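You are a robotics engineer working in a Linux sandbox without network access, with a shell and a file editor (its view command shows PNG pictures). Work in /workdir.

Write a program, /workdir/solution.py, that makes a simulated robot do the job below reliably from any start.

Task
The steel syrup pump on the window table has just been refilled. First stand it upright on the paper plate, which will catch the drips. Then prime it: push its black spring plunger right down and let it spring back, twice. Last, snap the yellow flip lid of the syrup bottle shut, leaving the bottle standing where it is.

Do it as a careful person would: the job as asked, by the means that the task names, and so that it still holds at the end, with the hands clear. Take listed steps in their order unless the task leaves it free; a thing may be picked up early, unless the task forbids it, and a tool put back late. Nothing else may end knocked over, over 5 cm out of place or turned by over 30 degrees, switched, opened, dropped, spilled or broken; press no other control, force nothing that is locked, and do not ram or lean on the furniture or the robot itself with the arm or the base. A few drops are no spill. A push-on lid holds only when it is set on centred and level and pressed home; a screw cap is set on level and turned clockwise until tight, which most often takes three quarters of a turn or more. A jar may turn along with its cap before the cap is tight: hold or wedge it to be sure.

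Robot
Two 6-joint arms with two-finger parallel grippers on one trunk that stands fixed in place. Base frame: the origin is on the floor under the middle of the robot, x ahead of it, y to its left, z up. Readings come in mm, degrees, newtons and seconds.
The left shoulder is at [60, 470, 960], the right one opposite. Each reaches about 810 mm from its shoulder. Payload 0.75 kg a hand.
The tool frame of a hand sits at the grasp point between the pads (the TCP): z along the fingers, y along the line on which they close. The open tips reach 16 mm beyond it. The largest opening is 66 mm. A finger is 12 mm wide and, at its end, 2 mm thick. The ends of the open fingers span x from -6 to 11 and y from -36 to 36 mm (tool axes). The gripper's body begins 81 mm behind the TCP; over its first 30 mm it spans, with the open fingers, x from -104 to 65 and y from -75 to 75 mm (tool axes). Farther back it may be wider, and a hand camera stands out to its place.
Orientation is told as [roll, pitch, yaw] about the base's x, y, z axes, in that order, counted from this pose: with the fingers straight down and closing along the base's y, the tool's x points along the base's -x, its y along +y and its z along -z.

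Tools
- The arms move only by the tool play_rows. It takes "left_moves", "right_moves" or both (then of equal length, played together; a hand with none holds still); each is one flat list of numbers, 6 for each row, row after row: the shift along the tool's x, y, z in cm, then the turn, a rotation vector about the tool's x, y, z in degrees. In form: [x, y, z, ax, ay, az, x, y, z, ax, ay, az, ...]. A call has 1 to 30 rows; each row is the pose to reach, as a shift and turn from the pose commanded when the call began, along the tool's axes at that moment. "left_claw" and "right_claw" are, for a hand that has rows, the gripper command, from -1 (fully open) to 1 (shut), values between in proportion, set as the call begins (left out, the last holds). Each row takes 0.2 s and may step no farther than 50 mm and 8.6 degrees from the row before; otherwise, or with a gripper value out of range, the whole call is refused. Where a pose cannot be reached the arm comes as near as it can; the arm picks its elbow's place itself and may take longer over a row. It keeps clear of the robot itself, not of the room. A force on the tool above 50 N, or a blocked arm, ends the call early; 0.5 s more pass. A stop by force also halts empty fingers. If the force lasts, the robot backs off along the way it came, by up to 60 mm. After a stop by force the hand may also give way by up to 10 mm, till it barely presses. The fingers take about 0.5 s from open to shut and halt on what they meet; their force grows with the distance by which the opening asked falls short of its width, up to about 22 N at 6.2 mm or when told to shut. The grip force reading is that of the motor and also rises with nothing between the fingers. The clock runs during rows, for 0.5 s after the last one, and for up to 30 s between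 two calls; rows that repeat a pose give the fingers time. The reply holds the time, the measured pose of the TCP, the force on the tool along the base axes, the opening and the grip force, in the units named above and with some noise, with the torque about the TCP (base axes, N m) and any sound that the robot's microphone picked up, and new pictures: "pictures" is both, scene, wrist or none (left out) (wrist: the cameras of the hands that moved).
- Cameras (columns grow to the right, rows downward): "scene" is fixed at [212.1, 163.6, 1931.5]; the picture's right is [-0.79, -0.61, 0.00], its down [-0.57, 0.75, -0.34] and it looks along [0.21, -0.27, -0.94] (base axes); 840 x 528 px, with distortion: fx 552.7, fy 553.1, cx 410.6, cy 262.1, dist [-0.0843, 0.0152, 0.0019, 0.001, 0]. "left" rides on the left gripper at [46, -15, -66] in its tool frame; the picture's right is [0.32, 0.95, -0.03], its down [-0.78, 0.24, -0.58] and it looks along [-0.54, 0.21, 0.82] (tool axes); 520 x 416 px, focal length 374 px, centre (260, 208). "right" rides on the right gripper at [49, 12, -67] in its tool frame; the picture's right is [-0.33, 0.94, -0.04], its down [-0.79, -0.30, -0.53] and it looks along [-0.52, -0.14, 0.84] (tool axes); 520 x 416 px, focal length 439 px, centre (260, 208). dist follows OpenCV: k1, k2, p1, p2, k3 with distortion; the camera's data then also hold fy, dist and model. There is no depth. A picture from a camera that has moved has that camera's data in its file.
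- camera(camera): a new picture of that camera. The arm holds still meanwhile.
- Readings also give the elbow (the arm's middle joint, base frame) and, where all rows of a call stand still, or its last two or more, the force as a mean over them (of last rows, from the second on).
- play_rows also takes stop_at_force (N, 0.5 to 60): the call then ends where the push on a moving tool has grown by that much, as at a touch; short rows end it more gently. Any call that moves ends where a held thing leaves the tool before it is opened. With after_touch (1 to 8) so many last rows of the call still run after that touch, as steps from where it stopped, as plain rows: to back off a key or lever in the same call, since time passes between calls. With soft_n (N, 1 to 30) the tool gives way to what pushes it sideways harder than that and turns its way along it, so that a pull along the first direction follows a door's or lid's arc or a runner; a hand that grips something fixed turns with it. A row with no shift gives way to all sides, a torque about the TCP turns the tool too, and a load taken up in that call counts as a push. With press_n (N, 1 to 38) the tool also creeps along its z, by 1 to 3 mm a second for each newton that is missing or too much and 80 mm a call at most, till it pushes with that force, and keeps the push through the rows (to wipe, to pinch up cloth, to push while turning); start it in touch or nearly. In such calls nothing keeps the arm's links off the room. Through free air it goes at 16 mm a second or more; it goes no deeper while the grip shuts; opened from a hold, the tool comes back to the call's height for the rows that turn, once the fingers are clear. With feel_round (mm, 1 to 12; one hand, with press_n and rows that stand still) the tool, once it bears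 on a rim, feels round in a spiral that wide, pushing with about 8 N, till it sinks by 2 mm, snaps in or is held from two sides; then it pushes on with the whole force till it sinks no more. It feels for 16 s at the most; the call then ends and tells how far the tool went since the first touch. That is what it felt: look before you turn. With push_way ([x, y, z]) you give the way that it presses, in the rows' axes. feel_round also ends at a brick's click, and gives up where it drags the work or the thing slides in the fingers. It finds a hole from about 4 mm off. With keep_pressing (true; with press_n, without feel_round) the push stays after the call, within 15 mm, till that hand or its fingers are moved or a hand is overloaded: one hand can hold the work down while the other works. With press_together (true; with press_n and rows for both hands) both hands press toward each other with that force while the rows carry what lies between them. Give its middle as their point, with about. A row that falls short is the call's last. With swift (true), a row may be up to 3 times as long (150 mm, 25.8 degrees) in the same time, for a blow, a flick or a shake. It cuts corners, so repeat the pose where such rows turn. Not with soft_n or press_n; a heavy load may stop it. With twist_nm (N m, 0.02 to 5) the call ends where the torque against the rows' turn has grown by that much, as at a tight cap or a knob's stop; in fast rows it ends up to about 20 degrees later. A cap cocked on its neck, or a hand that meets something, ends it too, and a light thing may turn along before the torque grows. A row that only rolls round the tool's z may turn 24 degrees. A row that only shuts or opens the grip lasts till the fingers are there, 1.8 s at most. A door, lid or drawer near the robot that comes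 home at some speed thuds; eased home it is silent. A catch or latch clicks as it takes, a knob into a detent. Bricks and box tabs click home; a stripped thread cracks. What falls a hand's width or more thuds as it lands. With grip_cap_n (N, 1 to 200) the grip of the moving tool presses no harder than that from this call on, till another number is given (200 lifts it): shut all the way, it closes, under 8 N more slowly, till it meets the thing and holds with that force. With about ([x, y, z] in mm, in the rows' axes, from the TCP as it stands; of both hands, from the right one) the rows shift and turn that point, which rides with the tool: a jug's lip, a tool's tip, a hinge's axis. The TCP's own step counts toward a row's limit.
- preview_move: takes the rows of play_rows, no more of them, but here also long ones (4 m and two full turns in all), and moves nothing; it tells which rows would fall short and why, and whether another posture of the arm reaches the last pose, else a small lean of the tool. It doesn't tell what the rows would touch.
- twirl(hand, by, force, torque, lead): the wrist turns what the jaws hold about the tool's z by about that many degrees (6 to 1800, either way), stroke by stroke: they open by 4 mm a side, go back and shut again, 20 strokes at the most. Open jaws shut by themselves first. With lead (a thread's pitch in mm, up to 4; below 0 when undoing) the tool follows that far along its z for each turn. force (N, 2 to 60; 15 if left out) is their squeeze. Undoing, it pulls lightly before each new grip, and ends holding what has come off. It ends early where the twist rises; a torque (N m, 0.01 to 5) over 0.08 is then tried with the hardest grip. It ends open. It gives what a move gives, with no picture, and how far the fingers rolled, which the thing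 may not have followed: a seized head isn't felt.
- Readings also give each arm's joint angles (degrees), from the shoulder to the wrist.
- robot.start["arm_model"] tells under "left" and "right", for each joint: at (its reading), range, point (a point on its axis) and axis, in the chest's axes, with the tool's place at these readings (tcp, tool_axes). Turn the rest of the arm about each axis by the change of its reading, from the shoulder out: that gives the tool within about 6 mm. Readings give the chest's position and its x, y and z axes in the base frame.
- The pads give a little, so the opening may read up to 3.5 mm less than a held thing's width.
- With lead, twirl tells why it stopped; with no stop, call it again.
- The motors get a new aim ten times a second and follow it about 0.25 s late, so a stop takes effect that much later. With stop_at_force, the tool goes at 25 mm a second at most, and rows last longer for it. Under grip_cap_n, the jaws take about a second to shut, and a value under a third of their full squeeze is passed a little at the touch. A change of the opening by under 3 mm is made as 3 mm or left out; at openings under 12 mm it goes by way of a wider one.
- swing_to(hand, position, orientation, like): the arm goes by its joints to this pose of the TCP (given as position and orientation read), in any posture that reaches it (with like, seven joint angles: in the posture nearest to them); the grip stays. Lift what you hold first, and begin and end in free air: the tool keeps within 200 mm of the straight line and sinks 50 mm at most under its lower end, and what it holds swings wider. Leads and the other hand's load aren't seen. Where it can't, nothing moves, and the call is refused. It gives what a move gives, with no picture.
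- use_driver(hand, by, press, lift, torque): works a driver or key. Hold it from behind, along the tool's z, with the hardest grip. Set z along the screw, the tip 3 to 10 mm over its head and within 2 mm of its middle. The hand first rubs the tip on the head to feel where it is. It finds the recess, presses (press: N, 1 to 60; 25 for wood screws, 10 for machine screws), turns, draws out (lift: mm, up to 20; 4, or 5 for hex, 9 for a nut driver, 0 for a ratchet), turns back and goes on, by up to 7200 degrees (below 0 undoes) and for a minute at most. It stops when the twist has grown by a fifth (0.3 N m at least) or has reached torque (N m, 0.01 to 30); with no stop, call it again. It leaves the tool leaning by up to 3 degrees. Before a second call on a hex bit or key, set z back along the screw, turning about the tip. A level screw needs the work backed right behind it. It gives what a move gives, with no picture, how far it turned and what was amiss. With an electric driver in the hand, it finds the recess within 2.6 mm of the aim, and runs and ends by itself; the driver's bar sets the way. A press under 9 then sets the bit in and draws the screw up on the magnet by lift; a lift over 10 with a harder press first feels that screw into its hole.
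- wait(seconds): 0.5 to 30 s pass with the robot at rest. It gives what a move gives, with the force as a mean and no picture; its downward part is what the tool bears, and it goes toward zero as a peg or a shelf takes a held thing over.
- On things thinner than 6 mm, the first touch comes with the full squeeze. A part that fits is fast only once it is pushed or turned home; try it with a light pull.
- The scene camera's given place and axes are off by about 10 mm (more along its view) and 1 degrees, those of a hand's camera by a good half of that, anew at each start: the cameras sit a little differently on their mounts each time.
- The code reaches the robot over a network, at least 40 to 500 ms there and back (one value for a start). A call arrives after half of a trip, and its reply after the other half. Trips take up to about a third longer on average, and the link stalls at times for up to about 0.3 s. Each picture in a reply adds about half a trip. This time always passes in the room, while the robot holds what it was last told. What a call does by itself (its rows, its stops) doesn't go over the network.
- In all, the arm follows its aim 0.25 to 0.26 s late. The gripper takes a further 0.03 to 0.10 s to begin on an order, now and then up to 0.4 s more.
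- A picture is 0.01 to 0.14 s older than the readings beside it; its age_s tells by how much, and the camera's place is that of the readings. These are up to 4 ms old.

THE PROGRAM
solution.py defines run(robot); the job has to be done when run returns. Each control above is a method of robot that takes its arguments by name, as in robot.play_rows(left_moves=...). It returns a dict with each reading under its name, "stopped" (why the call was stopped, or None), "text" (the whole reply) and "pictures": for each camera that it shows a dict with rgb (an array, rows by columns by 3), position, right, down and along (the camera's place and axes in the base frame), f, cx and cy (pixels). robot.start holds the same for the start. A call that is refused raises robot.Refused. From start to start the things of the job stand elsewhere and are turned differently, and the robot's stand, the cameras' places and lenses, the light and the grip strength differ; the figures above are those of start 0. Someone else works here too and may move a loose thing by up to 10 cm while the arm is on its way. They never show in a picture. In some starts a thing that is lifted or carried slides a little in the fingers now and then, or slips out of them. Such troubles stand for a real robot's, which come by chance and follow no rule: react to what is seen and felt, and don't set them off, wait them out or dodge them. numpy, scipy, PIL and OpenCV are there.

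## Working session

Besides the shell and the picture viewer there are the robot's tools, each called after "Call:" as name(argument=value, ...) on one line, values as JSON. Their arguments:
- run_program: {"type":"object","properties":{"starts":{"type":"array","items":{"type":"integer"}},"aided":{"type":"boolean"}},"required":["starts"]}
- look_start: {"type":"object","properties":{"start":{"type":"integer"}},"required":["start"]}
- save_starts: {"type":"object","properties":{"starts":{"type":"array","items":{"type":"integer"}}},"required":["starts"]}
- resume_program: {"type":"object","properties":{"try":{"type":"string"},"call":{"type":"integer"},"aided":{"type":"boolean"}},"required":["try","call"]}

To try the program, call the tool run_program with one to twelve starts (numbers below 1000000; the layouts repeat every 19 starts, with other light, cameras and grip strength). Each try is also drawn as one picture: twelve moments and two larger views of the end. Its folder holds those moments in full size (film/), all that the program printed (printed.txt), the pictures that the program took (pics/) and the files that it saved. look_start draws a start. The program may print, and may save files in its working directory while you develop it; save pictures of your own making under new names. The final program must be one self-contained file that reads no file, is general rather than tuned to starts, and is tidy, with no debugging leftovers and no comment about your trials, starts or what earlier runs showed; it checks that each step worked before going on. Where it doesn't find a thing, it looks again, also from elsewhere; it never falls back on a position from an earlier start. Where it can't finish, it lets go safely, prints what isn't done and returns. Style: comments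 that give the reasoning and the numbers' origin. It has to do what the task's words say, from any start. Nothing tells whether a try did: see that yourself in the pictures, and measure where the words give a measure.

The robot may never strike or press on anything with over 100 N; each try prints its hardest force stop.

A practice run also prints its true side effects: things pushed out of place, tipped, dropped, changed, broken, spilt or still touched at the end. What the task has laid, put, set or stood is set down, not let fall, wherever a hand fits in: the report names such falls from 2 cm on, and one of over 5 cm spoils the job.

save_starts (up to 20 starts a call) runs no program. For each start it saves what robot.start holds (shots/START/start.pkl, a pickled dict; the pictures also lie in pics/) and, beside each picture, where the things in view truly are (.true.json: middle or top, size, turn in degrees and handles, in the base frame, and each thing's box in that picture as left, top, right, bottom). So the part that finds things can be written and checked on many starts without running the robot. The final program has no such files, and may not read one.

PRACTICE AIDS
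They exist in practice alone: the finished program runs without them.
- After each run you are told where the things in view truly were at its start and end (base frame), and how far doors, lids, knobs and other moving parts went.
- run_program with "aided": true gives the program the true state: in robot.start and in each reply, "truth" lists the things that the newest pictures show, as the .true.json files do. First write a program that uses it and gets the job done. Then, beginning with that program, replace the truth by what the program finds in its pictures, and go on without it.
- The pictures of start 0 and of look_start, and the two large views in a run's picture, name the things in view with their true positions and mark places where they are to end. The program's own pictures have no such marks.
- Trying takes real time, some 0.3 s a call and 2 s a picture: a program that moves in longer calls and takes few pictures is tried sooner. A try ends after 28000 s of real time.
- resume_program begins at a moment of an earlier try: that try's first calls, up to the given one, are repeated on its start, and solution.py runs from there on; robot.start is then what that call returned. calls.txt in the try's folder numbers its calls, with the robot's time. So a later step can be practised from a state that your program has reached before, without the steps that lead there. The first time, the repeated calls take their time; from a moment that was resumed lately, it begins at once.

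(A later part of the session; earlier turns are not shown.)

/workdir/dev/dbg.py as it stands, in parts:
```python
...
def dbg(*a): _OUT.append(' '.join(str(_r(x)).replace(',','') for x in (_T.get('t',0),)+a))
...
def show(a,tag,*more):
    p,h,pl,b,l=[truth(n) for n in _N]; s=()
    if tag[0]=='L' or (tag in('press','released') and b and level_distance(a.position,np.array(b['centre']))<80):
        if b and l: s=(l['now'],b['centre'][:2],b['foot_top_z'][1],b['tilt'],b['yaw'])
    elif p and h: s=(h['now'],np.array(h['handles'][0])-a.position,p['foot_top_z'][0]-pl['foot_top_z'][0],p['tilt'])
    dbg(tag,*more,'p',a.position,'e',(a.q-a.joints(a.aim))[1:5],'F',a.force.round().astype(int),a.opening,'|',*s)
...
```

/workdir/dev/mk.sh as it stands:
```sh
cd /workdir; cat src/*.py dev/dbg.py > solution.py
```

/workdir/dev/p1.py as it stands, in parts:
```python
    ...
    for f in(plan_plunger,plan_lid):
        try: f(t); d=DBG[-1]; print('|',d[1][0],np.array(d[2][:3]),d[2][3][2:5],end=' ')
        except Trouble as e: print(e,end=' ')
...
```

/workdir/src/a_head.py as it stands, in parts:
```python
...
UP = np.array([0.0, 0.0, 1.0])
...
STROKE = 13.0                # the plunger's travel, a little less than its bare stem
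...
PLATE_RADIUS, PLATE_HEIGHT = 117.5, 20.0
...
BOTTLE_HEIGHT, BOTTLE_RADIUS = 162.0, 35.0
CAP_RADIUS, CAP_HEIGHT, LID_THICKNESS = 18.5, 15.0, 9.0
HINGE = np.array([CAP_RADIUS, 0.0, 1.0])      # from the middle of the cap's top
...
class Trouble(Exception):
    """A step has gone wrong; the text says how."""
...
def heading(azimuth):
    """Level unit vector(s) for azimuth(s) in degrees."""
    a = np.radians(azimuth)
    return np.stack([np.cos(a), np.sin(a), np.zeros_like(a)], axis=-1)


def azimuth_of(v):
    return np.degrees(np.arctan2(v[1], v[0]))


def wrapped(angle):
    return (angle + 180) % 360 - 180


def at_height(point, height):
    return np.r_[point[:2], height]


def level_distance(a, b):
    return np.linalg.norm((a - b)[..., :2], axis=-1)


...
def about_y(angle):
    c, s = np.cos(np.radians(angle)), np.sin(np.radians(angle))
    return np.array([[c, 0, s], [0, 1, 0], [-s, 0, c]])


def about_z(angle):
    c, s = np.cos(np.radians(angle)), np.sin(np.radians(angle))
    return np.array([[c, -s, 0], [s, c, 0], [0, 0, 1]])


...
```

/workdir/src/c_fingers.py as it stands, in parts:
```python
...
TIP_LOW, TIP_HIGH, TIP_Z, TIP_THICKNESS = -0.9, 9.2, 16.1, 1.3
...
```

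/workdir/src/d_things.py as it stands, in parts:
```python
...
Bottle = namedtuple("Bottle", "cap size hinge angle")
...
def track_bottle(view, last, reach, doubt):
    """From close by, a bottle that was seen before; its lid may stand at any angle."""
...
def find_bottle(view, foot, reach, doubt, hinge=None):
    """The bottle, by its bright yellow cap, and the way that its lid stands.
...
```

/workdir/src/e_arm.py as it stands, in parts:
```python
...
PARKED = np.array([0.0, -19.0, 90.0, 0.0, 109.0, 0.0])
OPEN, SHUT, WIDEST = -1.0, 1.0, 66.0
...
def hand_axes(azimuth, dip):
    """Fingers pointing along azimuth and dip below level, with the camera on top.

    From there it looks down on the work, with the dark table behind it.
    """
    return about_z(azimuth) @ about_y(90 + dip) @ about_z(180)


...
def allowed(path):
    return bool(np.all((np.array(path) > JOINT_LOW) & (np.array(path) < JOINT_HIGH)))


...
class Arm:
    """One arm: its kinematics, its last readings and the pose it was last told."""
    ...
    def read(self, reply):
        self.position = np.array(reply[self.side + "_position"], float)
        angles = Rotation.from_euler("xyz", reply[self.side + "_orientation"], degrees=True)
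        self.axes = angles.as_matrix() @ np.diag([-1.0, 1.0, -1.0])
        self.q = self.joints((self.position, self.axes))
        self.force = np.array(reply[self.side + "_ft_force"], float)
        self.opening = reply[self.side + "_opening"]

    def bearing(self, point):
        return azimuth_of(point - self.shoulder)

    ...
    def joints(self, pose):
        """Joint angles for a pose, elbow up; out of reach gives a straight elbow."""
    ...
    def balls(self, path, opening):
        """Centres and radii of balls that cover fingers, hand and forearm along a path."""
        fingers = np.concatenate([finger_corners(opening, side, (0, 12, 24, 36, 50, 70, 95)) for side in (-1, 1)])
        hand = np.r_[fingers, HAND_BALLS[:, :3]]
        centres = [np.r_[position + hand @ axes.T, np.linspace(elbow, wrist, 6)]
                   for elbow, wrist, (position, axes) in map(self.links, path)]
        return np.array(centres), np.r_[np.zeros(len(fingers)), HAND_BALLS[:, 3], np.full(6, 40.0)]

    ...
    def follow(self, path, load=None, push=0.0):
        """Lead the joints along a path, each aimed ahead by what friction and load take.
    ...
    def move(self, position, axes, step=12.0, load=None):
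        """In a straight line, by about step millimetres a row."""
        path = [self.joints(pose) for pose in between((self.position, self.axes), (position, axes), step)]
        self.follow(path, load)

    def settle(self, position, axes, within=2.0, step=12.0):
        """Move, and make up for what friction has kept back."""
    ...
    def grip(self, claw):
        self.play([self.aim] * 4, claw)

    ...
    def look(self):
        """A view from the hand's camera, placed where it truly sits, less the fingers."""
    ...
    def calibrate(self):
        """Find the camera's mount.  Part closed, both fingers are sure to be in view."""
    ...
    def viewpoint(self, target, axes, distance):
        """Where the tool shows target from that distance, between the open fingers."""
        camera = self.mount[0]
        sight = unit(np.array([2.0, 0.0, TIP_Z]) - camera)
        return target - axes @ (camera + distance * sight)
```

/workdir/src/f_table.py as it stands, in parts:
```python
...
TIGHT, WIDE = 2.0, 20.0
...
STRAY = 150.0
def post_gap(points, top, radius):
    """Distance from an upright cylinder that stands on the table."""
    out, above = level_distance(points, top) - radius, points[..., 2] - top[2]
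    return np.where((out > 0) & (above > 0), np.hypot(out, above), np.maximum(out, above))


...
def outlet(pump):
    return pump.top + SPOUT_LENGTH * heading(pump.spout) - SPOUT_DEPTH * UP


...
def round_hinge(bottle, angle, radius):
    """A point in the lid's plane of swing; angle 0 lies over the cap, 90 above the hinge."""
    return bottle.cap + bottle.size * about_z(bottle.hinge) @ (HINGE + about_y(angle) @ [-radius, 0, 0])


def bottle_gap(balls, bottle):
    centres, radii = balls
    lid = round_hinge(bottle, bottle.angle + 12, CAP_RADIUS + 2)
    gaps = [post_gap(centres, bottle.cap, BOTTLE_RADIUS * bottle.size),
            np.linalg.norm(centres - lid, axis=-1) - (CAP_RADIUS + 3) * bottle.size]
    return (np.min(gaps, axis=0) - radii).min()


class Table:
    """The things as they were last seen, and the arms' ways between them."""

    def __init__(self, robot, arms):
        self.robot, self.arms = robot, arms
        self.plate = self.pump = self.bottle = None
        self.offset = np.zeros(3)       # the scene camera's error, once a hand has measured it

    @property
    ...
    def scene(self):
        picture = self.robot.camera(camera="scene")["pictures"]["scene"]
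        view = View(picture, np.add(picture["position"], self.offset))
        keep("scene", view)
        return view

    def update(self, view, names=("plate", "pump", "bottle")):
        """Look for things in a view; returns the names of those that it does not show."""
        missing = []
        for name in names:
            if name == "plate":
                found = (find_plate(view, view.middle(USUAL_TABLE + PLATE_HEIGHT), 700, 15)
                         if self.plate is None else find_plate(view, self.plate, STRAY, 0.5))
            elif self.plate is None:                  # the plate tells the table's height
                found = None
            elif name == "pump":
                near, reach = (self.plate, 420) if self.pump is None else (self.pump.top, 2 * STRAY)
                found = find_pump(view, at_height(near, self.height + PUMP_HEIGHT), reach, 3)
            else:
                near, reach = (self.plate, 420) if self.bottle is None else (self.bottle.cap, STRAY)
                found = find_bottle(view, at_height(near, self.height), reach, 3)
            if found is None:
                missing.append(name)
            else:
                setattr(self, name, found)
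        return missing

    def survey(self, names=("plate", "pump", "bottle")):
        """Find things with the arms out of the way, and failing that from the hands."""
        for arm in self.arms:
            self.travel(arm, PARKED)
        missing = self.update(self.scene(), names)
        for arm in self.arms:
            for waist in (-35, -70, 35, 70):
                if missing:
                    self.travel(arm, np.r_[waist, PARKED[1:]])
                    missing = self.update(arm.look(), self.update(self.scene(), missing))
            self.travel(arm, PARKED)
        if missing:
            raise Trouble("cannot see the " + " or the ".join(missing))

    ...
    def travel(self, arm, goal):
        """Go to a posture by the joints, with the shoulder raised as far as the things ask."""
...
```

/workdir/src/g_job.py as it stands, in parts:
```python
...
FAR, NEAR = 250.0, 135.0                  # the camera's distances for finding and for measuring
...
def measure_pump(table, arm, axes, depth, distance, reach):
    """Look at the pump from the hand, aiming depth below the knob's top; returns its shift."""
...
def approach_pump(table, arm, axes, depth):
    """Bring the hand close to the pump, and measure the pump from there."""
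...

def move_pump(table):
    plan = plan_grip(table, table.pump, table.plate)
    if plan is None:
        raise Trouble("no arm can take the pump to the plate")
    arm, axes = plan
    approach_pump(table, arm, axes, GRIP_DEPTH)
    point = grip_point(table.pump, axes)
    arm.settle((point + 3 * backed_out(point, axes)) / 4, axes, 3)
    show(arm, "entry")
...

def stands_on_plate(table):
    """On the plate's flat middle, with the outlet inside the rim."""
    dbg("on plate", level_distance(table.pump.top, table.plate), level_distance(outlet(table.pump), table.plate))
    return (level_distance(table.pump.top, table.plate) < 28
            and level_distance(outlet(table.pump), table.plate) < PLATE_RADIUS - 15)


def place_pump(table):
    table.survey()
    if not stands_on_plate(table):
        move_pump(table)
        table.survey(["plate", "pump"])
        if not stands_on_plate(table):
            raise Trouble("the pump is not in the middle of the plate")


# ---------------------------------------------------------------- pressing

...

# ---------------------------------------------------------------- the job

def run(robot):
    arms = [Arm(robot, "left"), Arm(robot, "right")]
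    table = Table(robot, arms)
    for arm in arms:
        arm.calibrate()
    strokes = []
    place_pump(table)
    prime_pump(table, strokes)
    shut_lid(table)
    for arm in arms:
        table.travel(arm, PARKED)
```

View /workdir/pics/v6.png

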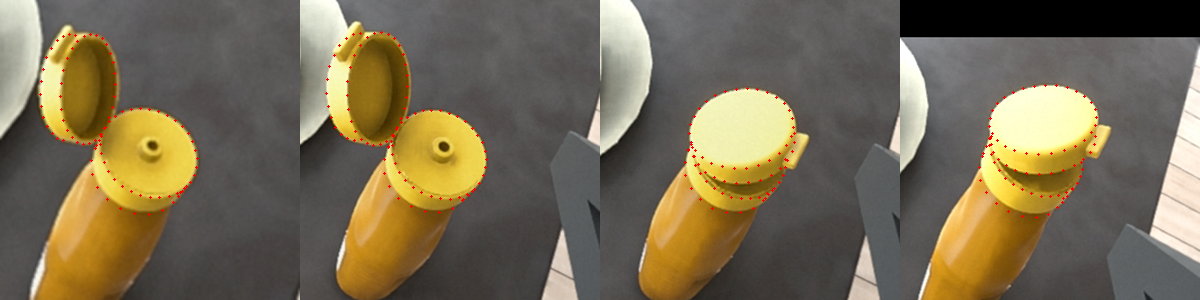

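```bash
cd /workdir && cat > dev/p2.py <<'E'
exec(open('/workdir/dev/lib.py').read())
np.set_printoptions(precision=0)
F=np.array([(x,s*(1.3+.437*b),16.1-b) for b in range(0,70,2) for s in(-1,0,1) for x in np.linspace(-.9-.345*b,9.2+.203*b,7)])
def cyl(P,r,lo,hi):
    o=np.hypot(P[:,0],P[:,1])-r; a=np.maximum(lo-P[:,2],P[:,2]-hi)
    return np.where((o>0)&(a>0),np.hypot(o,a),np.maximum(o,a)).min()
def gaps(b,p,ax):
    P=(p+F@ax.T)/b.size; Lp=HINGE+(P-HINGE)@about_y(b.angle)
    return min(cyl(Lp,18.5,0,9),cyl(Lp+[18,0,0],7,3,8)),min(cyl(P,18.5,-40,0),cyl(P*[1,22/35,1],22,-160,-40))
for size in(.95,1.1):
  for ang in(109,130,149):
    b=Bottle(np.zeros(3),size,0,ang)
    for extra,r,pz in((55,42,10),(70,46,10),(75,44,12),(70,50,12)):
        o=[]
        for skew in(60,75,90,105):
            for dip in(30,45):
                ax=hand_axes(skew,dip); u=round_hinge(b,ang+extra,r)-ax@[3,0,pz]
                o.append(np.min([gaps(b,u-k*heading(skew),ax) for k in(0,5,10,20,40)],axis=0))
        print(size,ang,extra,r,pz,'lid',np.array(o)[:,0],'body',np.array(o)[:,1])
E
python dev/p2.py
```

```text
0.95 109 55 42 10 lid [-2. -2.  3.  3.  9.  6. 13. 10.] body [20. 26. 28. 31. 35. 36. 38. 38.]
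0.95 109 70 46 10 lid [-2. -1.  6.  5. 12. 10. 18. 15.] body [18. 23. 30. 31. 38. 38. 41. 41.]
0.95 109 75 44 12 lid [-2. -3.  4.  3. 11.  8. 18. 13.] body [17. 20. 28. 29. 36. 36. 39. 38.]
0.95 109 70 50 12 lid [ 1.  1. 10.  9. 17. 15. 23. 19.] body [22. 26. 34. 35. 42. 43. 46. 45.]
0.95 130 55 42 10 lid [-4. -4. -2. -3.  1. -1.  6.  2.] body [15. 18. 26. 27. 33. 33. 36. 36.]
0.95 130 70 46 10 lid [-4. -4. -2. -4.  5. -1. 11.  4.] body [14. 15. 24. 24. 32. 31. 36. 34.]
0.95 130 75 44 12 lid [-4. -4. -2. -4.  4. -2. 10.  3.] body [12. 12. 22. 22. 29. 28. 33. 31.]
0.95 130 70 50 12 lid [-4. -4.  1. -2.  8.  2. 15.  9.] body [17. 17. 28. 28. 36. 35. 40. 38.]
0.95 149 55 42 10 lid [-4. -4. -4. -4. -2. -4.  2. -3.] body [10. 11. 20. 20. 27. 26. 31. 29.]
0.95 149 70 46 10 lid [-4. -4. -0. -4.  3. -4.  7. -1.] body [ 7.  6. 16. 15. 23. 20. 28. 25.]
0.95 149 75 44 12 lid [-2. -4.  1. -4.  4. -4.  8. -1.] body [ 4.  4. 13. 12. 20. 17. 25. 22.]
0.95 149 70 50 12 lid [-3. -4.  1. -4.  6. -2. 11.  2.] body [ 9.  8. 18. 17. 26. 23. 32. 29.]
1.1 109 55 42 10 lid [-2. -1.  4.  4. 10.  7. 14. 11.] body [21. 27. 29. 32. 35. 37. 38. 39.]
1.1 109 70 46 10 lid [-1. -1.  6.  5. 13. 11. 19. 16.] body [19. 24. 30. 32. 38. 39. 42. 41.]
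1.1 109 75 44 12 lid [-2. -2.  5.  3. 12.  9. 18. 14.] body [18. 21. 29. 30. 36. 36. 40. 39.]
1.1 109 70 50 12 lid [ 1.  2. 10.  9. 17. 15. 24. 20.] body [22. 27. 34. 36. 42. 43. 46. 46.]
1.1 130 55 42 10 lid [-4. -4. -2. -3.  2. -0.  7.  3.] body [16. 18. 26. 27. 33. 34. 37. 36.]
1.1 130 70 46 10 lid [-4. -4. -1. -4.  6.  0. 12.  5.] body [14. 15. 25. 25. 32. 31. 37. 35.]
1.1 130 75 44 12 lid [-4. -4. -1. -4.  5. -1. 11.  4.] body [12. 13. 22. 22. 29. 28. 34. 32.]
1.1 130 70 50 12 lid [-4. -4.  2. -2.  9.  3. 16.  9.] body [17. 18. 28. 28. 36. 35. 41. 39.]
1.1 149 55 42 10 lid [-4. -4. -4. -4. -1. -4.  3. -2.] body [11. 12. 21. 21. 27. 27. 32. 30.]
1.1 149 70 46 10 lid [-3. -4. -0. -4.  4. -4.  9.  0.] body [ 7.  6. 16. 15. 24. 21. 29. 26.]
1.1 149 75 44 12 lid [-1. -4.  1. -4.  5. -3.  9.  0.] body [ 5.  4. 13. 12. 21. 18. 26. 23.]
1.1 149 70 50 12 lid [-2. -4.  2. -4.  7. -2. 12.  3.] body [ 9.  8. 19. 18. 27. 24. 33. 29.]
```

```bash
cd /workdir && python - <<'E'
s=open('dev/p2.py').read()
s=s.replace("for size in(.95,1.1)","for size in(1.,)").replace("((55,42,10),(70,46,10),(75,44,12),(70,50,12))","((55,46,16),(65,46,16),(65,50,16),(75,46,16),(65,48,20))").replace("for dip in(30,45)","for dip in(22,30,40)")
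open('dev/p2.py','w').write(s)
E
python dev/p2.py
```

```text
1.0 109 55 46 16 lid [ 2.  2.  2.  9.  9.  9. 16. 15. 14. 21. 20. 18.] body [23. 26. 31. 33. 35. 37. 40. 41. 42. 44. 45. 45.]
1.0 109 65 46 16 lid [ 1.  1.  1.  9.  9.  9. 16. 15. 14. 23. 21. 19.] body [20. 23. 26. 32. 33. 35. 40. 41. 41. 44. 44. 44.]
1.0 109 65 50 16 lid [ 4.  4.  4. 13. 12. 12. 20. 19. 18. 26. 25. 23.] body [23. 25. 29. 35. 36. 38. 44. 44. 45. 48. 48. 48.]
1.0 109 75 46 16 lid [ 1. -0. -0.  9.  7.  7. 17. 15. 13. 24. 22. 19.] body [19. 20. 22. 31. 31. 32. 39. 39. 39. 43. 43. 42.]
1.0 109 65 48 20 lid [ 4.  4.  4. 13. 12. 12. 20. 19. 18. 26. 25. 23.] body [23. 26. 30. 35. 36. 38. 44. 44. 45. 48. 48. 48.]
1.0 130 55 46 16 lid [-2. -3. -3.  3.  2.  1.  9.  8.  6. 15. 13. 10.] body [19. 20. 22. 31. 31. 32. 39. 39. 39. 43. 43. 42.]
1.0 130 65 46 16 lid [-3. -4. -4.  3.  1. -1. 10.  7.  4. 17. 14. 10.] body [17. 18. 19. 29. 29. 29. 37. 36. 36. 41. 40. 39.]
1.0 130 65 50 16 lid [-1. -3. -4.  6.  3.  2. 13. 11.  7. 20. 17. 13.] body [19. 20. 21. 31. 31. 32. 40. 39. 39. 45. 44. 43.]
1.0 130 75 46 16 lid [-2. -4. -4.  4.  1. -3. 11.  8.  3. 18. 14.  9.] body [14. 14. 15. 25. 25. 25. 33. 32. 31. 38. 37. 35.]
1.0 130 65 48 20 lid [-1. -3. -3.  6.  4.  2. 14. 11.  7. 20. 17. 13.] body [20. 20. 21. 32. 32. 32. 40. 39. 39. 44. 44. 43.]
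1.0 149 55 46 16 lid [-4. -4. -4.  0. -2. -4.  6.  3. -0. 11.  8.  4.] body [15. 15. 15. 26. 25. 25. 33. 33. 32. 38. 37. 36.]
1.0 149 65 46 16 lid [-1. -4. -4.  3. -0. -4.  8.  4. -1. 13.  9.  3.] body [11. 11. 11. 19. 21. 20. 28. 28. 27. 35. 34. 32.]
1.0 149 65 50 16 lid [ 0. -4. -4.  6.  1. -4. 11.  7.  1. 16. 12.  6.] body [13. 12. 12. 20. 23. 22. 30. 31. 29. 37. 37. 35.]
1.0 149 75 46 16 lid [ 4. -0. -4.  7.  2. -3. 11.  6.  1. 15. 10.  4.] body [ 7.  7.  6. 13. 16. 15. 22. 24. 21. 28. 29. 27.]
1.0 149 65 48 20 lid [ 1. -3. -4.  6.  1. -3. 11.  7.  1. 16. 12.  6.] body [14. 13. 13. 21. 24. 23. 31. 31. 29. 38. 37. 35.]
```

```bash
cd /workdir && python - <<'E'
p='src/f_table.py'; s=open(p).read()
a=s.index('def bottle_gap'); b=s.index('class Table')
s=s[:a]+'''def lid_gap(balls, bottle):
    centres, radii = balls
    local = HINGE + ((centres - bottle.cap) @ about_z(bottle.hinge) / bottle.size - HINGE) @ about_y(bottle.angle)
    local[..., 2] = np.abs(local[..., 2] - LID_THICKNESS / 2)
    return (bottle.size * post_gap(local, LID_THICKNESS / 2 * UP, CAP_RADIUS) - radii).min()


def bottle_gap(balls, bottle):
    centres, radii = balls
    return min((post_gap(centres, bottle.cap, BOTTLE_RADIUS * bottle.size) - radii).min(), lid_gap(balls, bottle))


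'''+s[b:]
open(p,'w').write(s)

p='src/g_job.py'; s=open(p).read()
a=s.index('# ---------------------------------------------------------------- pressing')
open(p,'w').write(s[:a])
open('src/h_press.py','w').write('''# ---------------------------------------------------------------- priming

# With shut fingers dipped by over 20 degrees, this is their lowest point (tool axes).
FINGERTIP = np.array([-4.0, 0.0, TIP_Z - 1])
HARDEST = 44.0                # as read; the robot itself stops at 50 N


def press(arm, deepest, enough):
    """Push straight down, a little harder each time, till enough(heights, forces) says so.

    The soft joints would let the tip wander and tip the thing over, so each step also
    steers it back over its spot.  Returns the fingertip's least height, and lets go.
    """
    start, axes = arm.position, arm.axes
    heights, forces = [], []
    try:
        for _ in range(20):
            heights.append((arm.position + arm.axes @ FINGERTIP)[2])
            forces.append(arm.force[2])
            show(arm, "press", heights[-1] - deepest, (arm.position - start)[:2])
            if enough(heights, forces) or heights[-1] < deepest or np.linalg.norm(arm.force) > HARDEST:
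                break
            arm.follow([arm.joints((at_height(start, arm.position[2] - 2), axes))], push=2.5)
    except Stopped:
        pass                  # the arm can press no harder; the caller judges by the depth
    arm.move(start, axes, 6, load=0)
    arm.settle(start, axes, 4)
    show(arm, "released")
    return min(heights)


def plan_plunger(table):
    """The arm and the hand's axes for the plunger: the nearer the shoulder, the stiffer."""
    top, ways = table.pump.top, []
    for arm, swing, dip in itertools.product(table.arms, (-60, -45, -30, -18, 18, 30, 45, 60), (24, 30, 38, 48)):
        axes = hand_axes(arm.bearing(top) + swing, dip)
        touch = top - axes @ FINGERTIP
        path = [arm.joints((p, axes)) for p in (arm.viewpoint(top, axes, FAR), touch + 25 * UP, touch + 8 * UP)]
        room = table.room(arm.balls(path, 0), -WIDE, WIDE)
        if allowed(path) and room > 0:
            merit = (min(room, 20) + dip / 2 - abs(swing) / 6 - max(55 - min(q[2] for q in path), 0)
                     - level_distance(top, arm.shoulder) / 4)
            ways.append((merit, arm, axes, swing, dip, room, path[-1]))
    if not ways:
        raise Trouble("no arm reaches the plunger")
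    best = max(ways, key=lambda way: way[0])
    dbg("plunger plan", best[1].side, best[3:], level_distance(top, best[1].shoulder))
    return best[1:3]


def stroke_plunger(table, arm, axes):
    """Press the plunger and let go; tells whether it went right down."""
    top = table.pump.top
    bottom = top[2] - STROKE

    def bottomed(heights, forces):
        """The spring yields a millimetre to about 2.5 N as read; at the bottom, 8 N do nothing."""
        arrived = next(k for k, height in enumerate(heights) if height < heights[-1] + 0.7)
        return heights[-1] < bottom + 4 and len(heights) - arrived > 2 and forces[-1] > forces[arrived] + 5

    arm.grip(SHUT)
    arm.settle(top + 25 * UP - axes @ FINGERTIP, axes, 6)
    arm.settle(top + 10 * UP - axes @ FINGERTIP, axes, 3)
    lowest = press(arm, bottom - 10, bottomed)
    dbg("stroke", lowest - bottom)
    return bottom - 10 < lowest < bottom + 5


def prime_pump(table):
    arm, axes = plan_plunger(table)
    approach_pump(table, arm, axes, 15)
    while table.strokes < 2:
        if not stands_on_plate(table, 8):
            raise Trouble("the spout is no longer over the plate")
        if not stroke_plunger(table, arm, axes):
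            raise Trouble("the plunger has not gone right down")
        table.strokes += 1
        arm.grip(OPEN)
        table.pump = measure_pump(table, arm, axes, 15, NEAR, 20)


# ---------------------------------------------------------------- the lid

# The middle of the shut fingers' end (tool axes) is led round the hinge at this radius.
PADDLE, SWEEP_RADIUS = np.array([3.0, 0.0, 14.0]), 33.0


def sweep_points(bottle, axes):
    """The tool's way: in from the side under the open lid, then round the hinge till over the cap."""
    under = round_hinge(bottle, bottle.angle + 65, 50)
    beside = under - 30 * heading(azimuth_of(axes[:, 2]))
    angles = np.linspace(bottle.angle + 50, 50, int(bottle.angle / 28) + 2)
    arc = [round_hinge(bottle, angle, SWEEP_RADIUS) for angle in angles]
    return [point - axes @ PADDLE for point in [at_height(beside, bottle.cap[2] + 50), beside, under] + arc]


def plan_lid(table):
    """The arm and the hand's axes for the lid: the fingers lie about along its hinge."""
    bottle, ways = table.bottle, []
    for arm, side, skew, dip in itertools.product(table.arms, (-1, 1), range(60, 121, 10), (22, 30, 40, 50)):
        axes = hand_axes(bottle.hinge + side * skew, dip)
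        points = [arm.viewpoint(bottle.cap, axes, FAR)] + sweep_points(bottle, axes)
        path = np.array([arm.joints((point, axes)) for point in points])
        if not allowed(path) or np.ptp(path[:, 3]) > 90:
            continue
        room = table.room(arm.balls(path, 0), WIDE, -np.inf)
        if room > 0:
            entry = lid_gap(arm.balls(path[2:4], 0), bottle)
            merit = (min(room, 20) + 3 * min(entry, 10) - abs(skew - 95) / 10 - abs(dip - 30) / 10
                     - max(55 - path[:, 2].min(), 0) - max(25 - path[:, 4].min(), 0)
                     - level_distance(bottle.cap, arm.shoulder) / 20)
            ways.append((merit, arm, axes, side * skew, dip, room, entry, path[-1]))
    if not ways:
        raise Trouble("no arm reaches the lid")
    best = max(ways, key=lambda way: way[0])
    dbg("lid plan", best[1].side, best[3:])
    return best[1:3]


def approach_bottle(table):
    """Bring a hand over the bottle.  From afar the hinge's side is unsure, so the plan may change."""
    for _ in range(3):
        planned = table.bottle
        arm, axes = plan_lid(table)
        table.park(but=arm)
        table.travel(arm, arm.joints((arm.viewpoint(planned.cap, axes, FAR), axes)))
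        view = arm.look()
        seen = (track_bottle(view, planned, 70, 8)
                or find_bottle(view, at_height(planned.cap, table.height), STRAY, 8, planned.hinge))
        if seen is None:
            break
        table.bottle = seen
        if level_distance(seen.cap, planned.cap) < 25 and abs(wrapped(seen.hinge - planned.hinge)) < 8:
            return arm, axes
    raise Trouble("the bottle is not where it was seen")


def measure_bottle(table, arm, axes):
    last = table.bottle
    arm.move(arm.viewpoint(last.cap + 10 * (UP + heading(last.hinge)), axes, NEAR + 20), axes)
    if arm.opening < WIDEST - 3:
        arm.grip(OPEN)
    bottle = track_bottle(arm.look(), last, 30, 3)
    if bottle is None:
        raise Trouble("the bottle is not where it was seen")
    table.bottle = bottle
    show(arm, "Lseen", bottle.cap)


def shut_lid(table):
    arm, axes = approach_bottle(table)
    measure_bottle(table, arm, axes)
    arm.heard = ""
    if table.bottle.angle > 40:
        arm.grip(SHUT)
        for point in sweep_points(table.bottle, axes):
            arm.settle(point, axes, 3, 6)
            show(arm, "Lsweep", arm.position - point)
        arm.move(arm.position + 25 * UP, axes)
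        measure_bottle(table, arm, axes)
    if table.bottle.angle > 40:
        raise Trouble("the lid has not come down")
    spot = round_hinge(table.bottle, 0, CAP_RADIUS + 5) + LID_THICKNESS * UP
    arm.grip(SHUT)
    arm.settle(spot + 35 * UP - axes @ FINGERTIP, axes, 6)
    arm.settle(spot + 15 * UP - axes @ FINGERTIP, axes)
    press(arm, spot[2] - 15, lambda *_: "click" in arm.heard)
    measure_bottle(table, arm, axes)
    if "click" not in arm.heard:
        raise Trouble("the lid has not clicked")
    table.lid_shut = True


''')
open('src/i_run.py','w').write('''# ---------------------------------------------------------------- the job

STEPS = {place_pump: "stand the pump on the plate", prime_pump: "prime the pump twice",
         shut_lid: "snap the bottle's lid shut"}
TRIES = 4


def steps_left(table):
    done = [table.pump is not None and stands_on_plate(table, 8 if table.strokes else 0),
            table.strokes >= 2, table.lid_shut]
    return [step for step, is_done in zip(STEPS, done) if not is_done]


def run(robot):
    """Look at the table, do the first step that is still to do, and look again."""
    table = Table(robot, [Arm(robot, "left"), Arm(robot, "right")])
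    tries = dict.fromkeys(STEPS, 0)
    try:
        for arm in table.arms:
            arm.calibrate()
        table.survey()
        while (steps := steps_left(table)) and tries[steps[0]] < TRIES:
            tries[steps[0]] += 1
            try:
                steps[0](table)
            except (Trouble, robot.Refused) as trouble:
                print(f"Trying to {STEPS[steps[0]]}: {trouble}.")
                dbg("TROUBLE", str(trouble))
            table.survey()
    except (Trouble, robot.Refused) as trouble:
        print(f"Giving up: {trouble}.")
    for step in steps_left(table):
        print(f"Not done: {STEPS[step]}.")
''')
p='src/g_job.py'; s=open(p).read()
a=s.index('def stands_on_plate')
s=s[:a]+'''def stands_on_plate(table, slack=0):
    """On the plate's flat middle, with the outlet inside the rim."""
    dbg("on plate", level_distance(table.pump.top, table.plate), level_distance(outlet(table.pump), table.plate))
    return (level_distance(table.pump.top, table.plate) < 28 + slack
            and level_distance(outlet(table.pump), table.plate) < PLATE_RADIUS - 15 + slack)


'''
s=s.replace('def move_pump','def place_pump')
open(p,'w').write(s)
p='src/f_table.py'; s=open(p).read()
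s=s.replace('''    def survey(self, names=("plate", "pump", "bottle")):
        """Find things with the arms out of the way, and failing that from the hands."""
        for arm in self.arms:
            self.travel(arm, PARKED)
        missing = self.update(self.scene(), names)
''','''    def park(self, but=None):
        for arm in self.arms:
            if arm is not but:
                self.travel(arm, PARKED)
                if arm.opening < WIDEST - 3:
                    arm.grip(OPEN)

    def survey(self):
        """Find things with the arms out of the way, and failing that from the hands."""
        self.park()
        missing = self.update(self.scene())
''')
s=s.replace("found = find_bottle(view, at_height(near, self.height), reach, 3)","found = find_bottle(view, at_height(near, self.height), reach, 3, self.bottle and self.bottle.hinge)")
open(p,'w').write(s)
E
sed -i 's/np.array(d\[2\]\[:3\]),d\[2\]\[3\]\[2:5\]/np.array(d[2][:-1]),d[2][-1][2:5]/' dev/p1.py; python dev/p1.py | cut -d'|' -f2-; sh dev/mk.sh
```

```text
 r [-18.  38.  30.] [ 67. -32.  37.] | l [-90.  30.  57.  12.] [109. -82.  41.] 1.5
 l [18. 48. 29.] [75. 22. 45.] | l [-100.   30.   52.   10.] [123. -67.  70.] 0.5
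 l [-18.  48.  29.] [ 77. -22.  44.] | l [-90.  30.  70.  14.] [122. -65.  73.] 0.5
 l [-18.  48.  29.] [ 77. -22.  44.] | l [-100.   30.   61.   14.] [119. -67.  70.] 0.9
 l [18. 48. 29.] [75. 22. 45.] | l [-100.   30.   55.   13.] [116. -66.  71.] 0.5
 r [-18.  38.  30.] [ 67. -32.  37.] | l [-90.  30.  59.  13.] [115. -89.  36.] 1.5
 r [-18.  38.  30.] [ 55. -29.  41.] | l [-100.   30.   65.   15.] [100. -68.  66.] 1.2
 r [-18.  38.  30.] [ 65. -31.  38.] | l [-100.   30.   58.   14.] [ 96. -73.  54.] 0.8
 l [-18.  38.  30.] [ 74. -34.  35.] | l [-100.   30.   60.   14.] [115. -69.  66.] 0.5
 l [-18.  38.  30.] [ 76. -35.  34.] | l [-90.  30.  71.  13.] [119. -72.  63.] 0.9
 r [-18.  48.  29.] [ 91. -25.  40.] | r [-70.  30.  87.  10.] [ 98. -49.  98.] 1.0
 r [-18.  38.  30.] [ 62. -30.  39.] | l [-90.  30.  25.  17.] [108. -76.  48.] 0.8
 r [-18.  48.  29.] [ 73. -22.  45.] | l [-80.  22.  36.   7.] [ 74. -84.  37.] 1.6
 r [-18.  38.  30.] [ 60. -30.  39.] | r [70. 50. 22.  9.] [82. 26. 41.] 1.3
 l [18. 48. 29.] [70. 21. 46.] | l [-100.   30.   50.   11.] [119. -65.  73.] 0.7
 l [-18.  38.  30.] [ 65. -31.  38.] | l [-90.  30.  59.  12.] [112. -74.  58.] 1.2
 l [-18.  38.  30.] [ 64. -31.  38.] | l [-90.  30.  46.  13.] [119. -80.  52.] 0.9
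 l [-18.  30.  30.] [ 59. -42.  32.] | l [-90.  30.  51.  15.] [112. -74.  57.] 0.4
 r [-18.  38.  30.] [ 72. -33.  36.] | l [-90.  30.  61.  18.] [ 91. -75.  47.] 1.0
```

```bash
cd /workdir && ls src && sh dev/mk.sh && python -c "import solution" && echo ok
```

```text
a_head.py
b_view.py
c_fingers.py
d_things.py
e_arm.py
f_table.py
g_job.py
h_press.py
i_run.py
ok
```

Call:
run_program(starts=[0,1,8,10], aided=true)

```text
start 0: the program crashed; ended at 15 s after 8 calls; force stops 0; side effects: none; picture: runs/016_start0/film.png
truly, at the start (base frame, mm): maple syrup pump middle [528.0, -258.0, 873.0], turned 90.0 degrees; paper plate middle [562.0, -27.0, 783.0], turned 119.0 degrees; maple syrup pump head middle [550.0, -258.0, 996.0], slid to -0.0 (shut 0.0, open 13.0); cane syrup bottle flip lid middle [398.0, 43.0, 950.0], turned to 124.0 degrees (shut 0.0, open 150.0); cane syrup bottle middle [366.0, 42.0, 854.0], turned -88.0 degrees
truly, at the end (base frame, mm): maple syrup pump middle [528.0, -258.0, 873.0], turned 90.0 degrees; paper plate middle [562.0, -27.0, 783.0], turned 119.0 degrees; maple syrup pump head middle [550.0, -258.0, 996.0], slid to -0.0 (shut 0.0, open 13.0); cane syrup bottle flip lid middle [398.0, 43.0, 950.0], turned to 124.0 degrees (shut 0.0, open 150.0)
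truly, parts that move: maple syrup pump head slides from 0 (shut) to 13 (open) mm: -0 at the start, -0 to -0 on the way, -0 at the end; cane syrup bottle flip lid turns from 0 (shut) to 150 (open) degrees: 124 at the start, 124 to 124 on the way, 124 at the end
Traceback (most recent call last):
  File "solution.py", line 1274, in run
    try: _run(_Log(robot))
         ~~~~^^^^^^^^^^^^^
  File "solution.py", line 1221, in run
    while (steps := steps_left(table)) and tries[steps[0]] < TRIES:
                    ~~~~~~~~~~^^^^^^^
  File "solution.py", line 1208, in steps_left
    done = [table.pump is not None and stands_on_plate(table, 8 if table.strokes else 0),
                                                                   ^^^^^^^^^^^^^
AttributeError: 'Table' object has no attribute 'strokes'

start 1: the program crashed; ended at 13 s after 8 calls; force stops 0; side effects: none; picture: runs/016_start1/film.png
truly, at the start (base frame, mm): maple syrup pump middle [527.0, -63.0, 869.0], turned 7.0 degrees; paper plate middle [563.0, 139.0, 779.0], turned 128.0 degrees; maple syrup pump head middle [530.0, -85.0, 992.0], slid to -0.0 (shut 0.0, open 13.0); cane syrup bottle flip lid middle [393.0, 224.0, 943.0], turned to 148.6 degrees (shut 0.0, open 150.0); cane syrup bottle middle [356.0, 223.0, 852.0], turned -88.0 degrees
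truly, at the end (base frame, mm): maple syrup pump middle [527.0, -63.0, 869.0], turned 7.0 degrees; paper plate middle [563.0, 139.0, 779.0], turned 128.0 degrees; maple syrup pump head middle [530.0, -85.0, 992.0], slid to -0.0 (shut 0.0, open 13.0); cane syrup bottle flip lid middle [393.0, 224.0, 943.0], turned to 148.6 degrees (shut 0.0, open 150.0); cane syrup bottle middle [356.0, 223.0, 852.0], turned -88.0 degrees
truly, parts that move: maple syrup pump head slides from 0 (shut) to 13 (open) mm: -0 at the start, -0 to -0 on the way, -0 at the end; cane syrup bottle flip lid turns from 0 (shut) to 150 (open) degrees: 148.6 at the start, 148.6 to 148.6 on the way, 148.6 at the end
Traceback (most recent call last):
  File "solution.py", line 1274, in run
    try: _run(_Log(robot))
         ~~~~^^^^^^^^^^^^^
  File "solution.py", line 1221, in run
    while (steps := steps_left(table)) and tries[steps[0]] < TRIES:
                    ~~~~~~~~~~^^^^^^^
  File "solution.py", line 1208, in steps_left
    done = [table.pump is not None and stands_on_plate(table, 8 if table.strokes else 0),
                                                                   ^^^^^^^^^^^^^
AttributeError: 'Table' object has no attribute 'strokes'

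start 8: the program crashed; ended at 14 s after 8 calls; force stops 0; side effects: none; picture: runs/016_start8/film.png
truly, at the start (base frame, mm): maple syrup pump middle [569.0, -107.0, 871.0], turned 167.0 degrees; paper plate middle [584.0, 116.0, 781.0], turned -140.0 degrees; maple syrup pump head middle [574.0, -86.0, 995.0], slid to -0.0 (shut 0.0, open 13.0); cane syrup bottle flip lid middle [418.0, 183.0, 959.0], turned to 133.7 degrees (shut 0.0, open 150.0); cane syrup bottle middle [381.0, 181.0, 859.0], turned -87.0 degrees
truly, at the end (base frame, mm): maple syrup pump middle [569.0, -107.0, 871.0], turned 167.0 degrees; paper plate middle [584.0, 116.0, 781.0], turned -140.0 degrees; maple syrup pump head middle [574.0, -86.0, 995.0], slid to -0.0 (shut 0.0, open 13.0); cane syrup bottle flip lid middle [418.0, 183.0, 959.0], turned to 133.7 degrees (shut 0.0, open 150.0); cane syrup bottle middle [381.0, 181.0, 859.0], turned -87.0 degrees
truly, parts that move: maple syrup pump head slides from 0 (shut) to 13 (open) mm: -0 at the start, -0 to -0 on the way, -0 at the end; cane syrup bottle flip lid turns from 0 (shut) to 150 (open) degrees: 133.7 at the start, 133.7 to 133.7 on the way, 133.7 at the end
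Traceback (most recent call last):
  File "solution.py", line 1274, in run
    try: _run(_Log(robot))
         ~~~~^^^^^^^^^^^^^
  File "solution.py", line 1221, in run
    while (steps := steps_left(table)) and tries[steps[0]] < TRIES:
                    ~~~~~~~~~~^^^^^^^
  File "solution.py", line 1208, in steps_left
    done = [table.pump is not None and stands_on_plate(table, 8 if table.strokes else 0),
                                                                   ^^^^^^^^^^^^^
AttributeError: 'Table' object has no attribute 'strokes'

start 10: the program crashed; ended at 17 s after 9 calls; force stops 0; side effects: none; picture: runs/016_start10/film.png
truly, at the start (base frame, mm): maple syrup pump middle [269.0, -948.0, 863.0], turned 118.0 degrees; paper plate middle [449.0, -851.0, 773.0], turned -136.0 degrees; maple syrup pump head middle [289.0, -938.0, 987.0], slid to -0.0 (shut 0.0, open 13.0); cane syrup bottle flip lid middle [410.0, -657.0, 950.0], turned to 109.6 degrees (shut 0.0, open 150.0)
truly, at the end (base frame, mm): maple syrup pump middle [269.0, -948.0, 863.0], turned 118.0 degrees; paper plate middle [449.0, -851.0, 773.0], turned -136.0 degrees; maple syrup pump head middle [289.0, -938.0, 987.0], slid to -0.0 (shut 0.0, open 13.0); cane syrup bottle flip lid middle [410.0, -657.0, 950.0], turned to 109.6 degrees (shut 0.0, open 150.0); cane syrup bottle middle [392.0, -635.0, 847.0], turned -141.0 degrees
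truly, parts that move: maple syrup pump head slides from 0 (shut) to 13 (open) mm: -0 at the start, -0 to -0 on the way, -0 at the end; cane syrup bottle flip lid turns from 0 (shut) to 150 (open) degrees: 109.6 at the start, 109.6 to 109.6 on the way, 109.6 at the end
Traceback (most recent call last):
  File "solution.py", line 1274, in run
    try: _run(_Log(robot))
         ~~~~^^^^^^^^^^^^^
  File "solution.py", line 1221, in run
    while (steps := steps_left(table)) and tries[steps[0]] < TRIES:
                    ~~~~~~~~~~^^^^^^^
  File "solution.py", line 1208, in steps_left
    done = [table.pump is not None and stands_on_plate(table, 8 if table.strokes else 0),
                                                                   ^^^^^^^^^^^^^
AttributeError: 'Table' object has no attribute 'strokes'
```

```bash
cd /workdir && python - <<'E'
p='src/f_table.py'; s=open(p).read()
s=s.replace('''        self.offset = np.zeros(3) ''','''        self.strokes, self.lid_shut = 0, False
        self.offset = np.zeros(3) ''')
open(p,'w').write(s)
E
sh dev/mk.sh; python -m pyflakes solution.py 2>&1 | head -3; rm -rf runs/016_*
```

```text
python3.13: No module named pyflakes
```

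Call:
run_program(starts=[1,8], aided=true)

```text
start 1: the program ran to its end; ended at 205 s after 115 calls; force stops 0; side effects: none; picture: runs/017_start1/film.png
truly, at the start (base frame, mm): maple syrup pump middle [527.0, -63.0, 869.0], turned 7.0 degrees; paper plate middle [563.0, 139.0, 779.0], turned 128.0 degrees; maple syrup pump head middle [530.0, -85.0, 992.0], slid to -0.0 (shut 0.0, open 13.0); cane syrup bottle flip lid middle [393.0, 224.0, 943.0], turned to 148.6 degrees (shut 0.0, open 150.0); cane syrup bottle middle [356.0, 223.0, 852.0], turned -88.0 degrees
truly, at the end (base frame, mm): maple syrup pump middle [560.0, 143.0, 876.0], turned -17.0 degrees; paper plate middle [564.0, 138.0, 779.0], turned 128.0 degrees; maple syrup pump head middle [554.0, 122.0, 999.0], slid to -0.0 (shut 0.0, open 13.0); cane syrup bottle flip lid middle [355.0, 222.0, 939.0], turned to -0.0 degrees (shut 0.0, open 150.0); cane syrup bottle middle [356.0, 222.0, 852.0], turned -88.0 degrees
truly, parts that move: maple syrup pump head slides from 0 (shut) to 13 (open) mm: -0 at the start, -0 to 13 on the way, -0 at the end; cane syrup bottle flip lid turns from 0 (shut) to 150 (open) degrees: 148.6 at the start, -0 to 148.6 on the way, -0 at the end

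start 8: the program ran to its end; ended at 208 s after 110 calls; force stops 0; side effects: none; picture: runs/017_start8/film.png
truly, at the start (base frame, mm): maple syrup pump middle [569.0, -107.0, 871.0], turned 167.0 degrees; paper plate middle [584.0, 116.0, 781.0], turned -140.0 degrees; maple syrup pump head middle [574.0, -86.0, 995.0], slid to -0.0 (shut 0.0, open 13.0); cane syrup bottle flip lid middle [418.0, 183.0, 959.0], turned to 133.7 degrees (shut 0.0, open 150.0); cane syrup bottle middle [381.0, 181.0, 859.0], turned -87.0 degrees
truly, at the end (base frame, mm): maple syrup pump middle [587.0, 110.0, 879.0], turned 169.0 degrees; paper plate middle [584.0, 116.0, 781.0], turned -140.0 degrees; maple syrup pump head middle [591.0, 132.0, 1002.0], slid to -0.0 (shut 0.0, open 13.0); cane syrup bottle flip lid middle [381.0, 181.0, 950.0], turned to -0.0 degrees (shut 0.0, open 150.0); cane syrup bottle middle [381.0, 181.0, 859.0], turned -87.0 degrees
truly, parts that move: maple syrup pump head slides from 0 (shut) to 13 (open) mm: -0 at the start, -0 to 13 on the way, -0 at the end; cane syrup bottle flip lid turns from 0 (shut) to 150 (open) degrees: 133.7 at the start, -0 to 133.8 on the way, -0 at the end
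```

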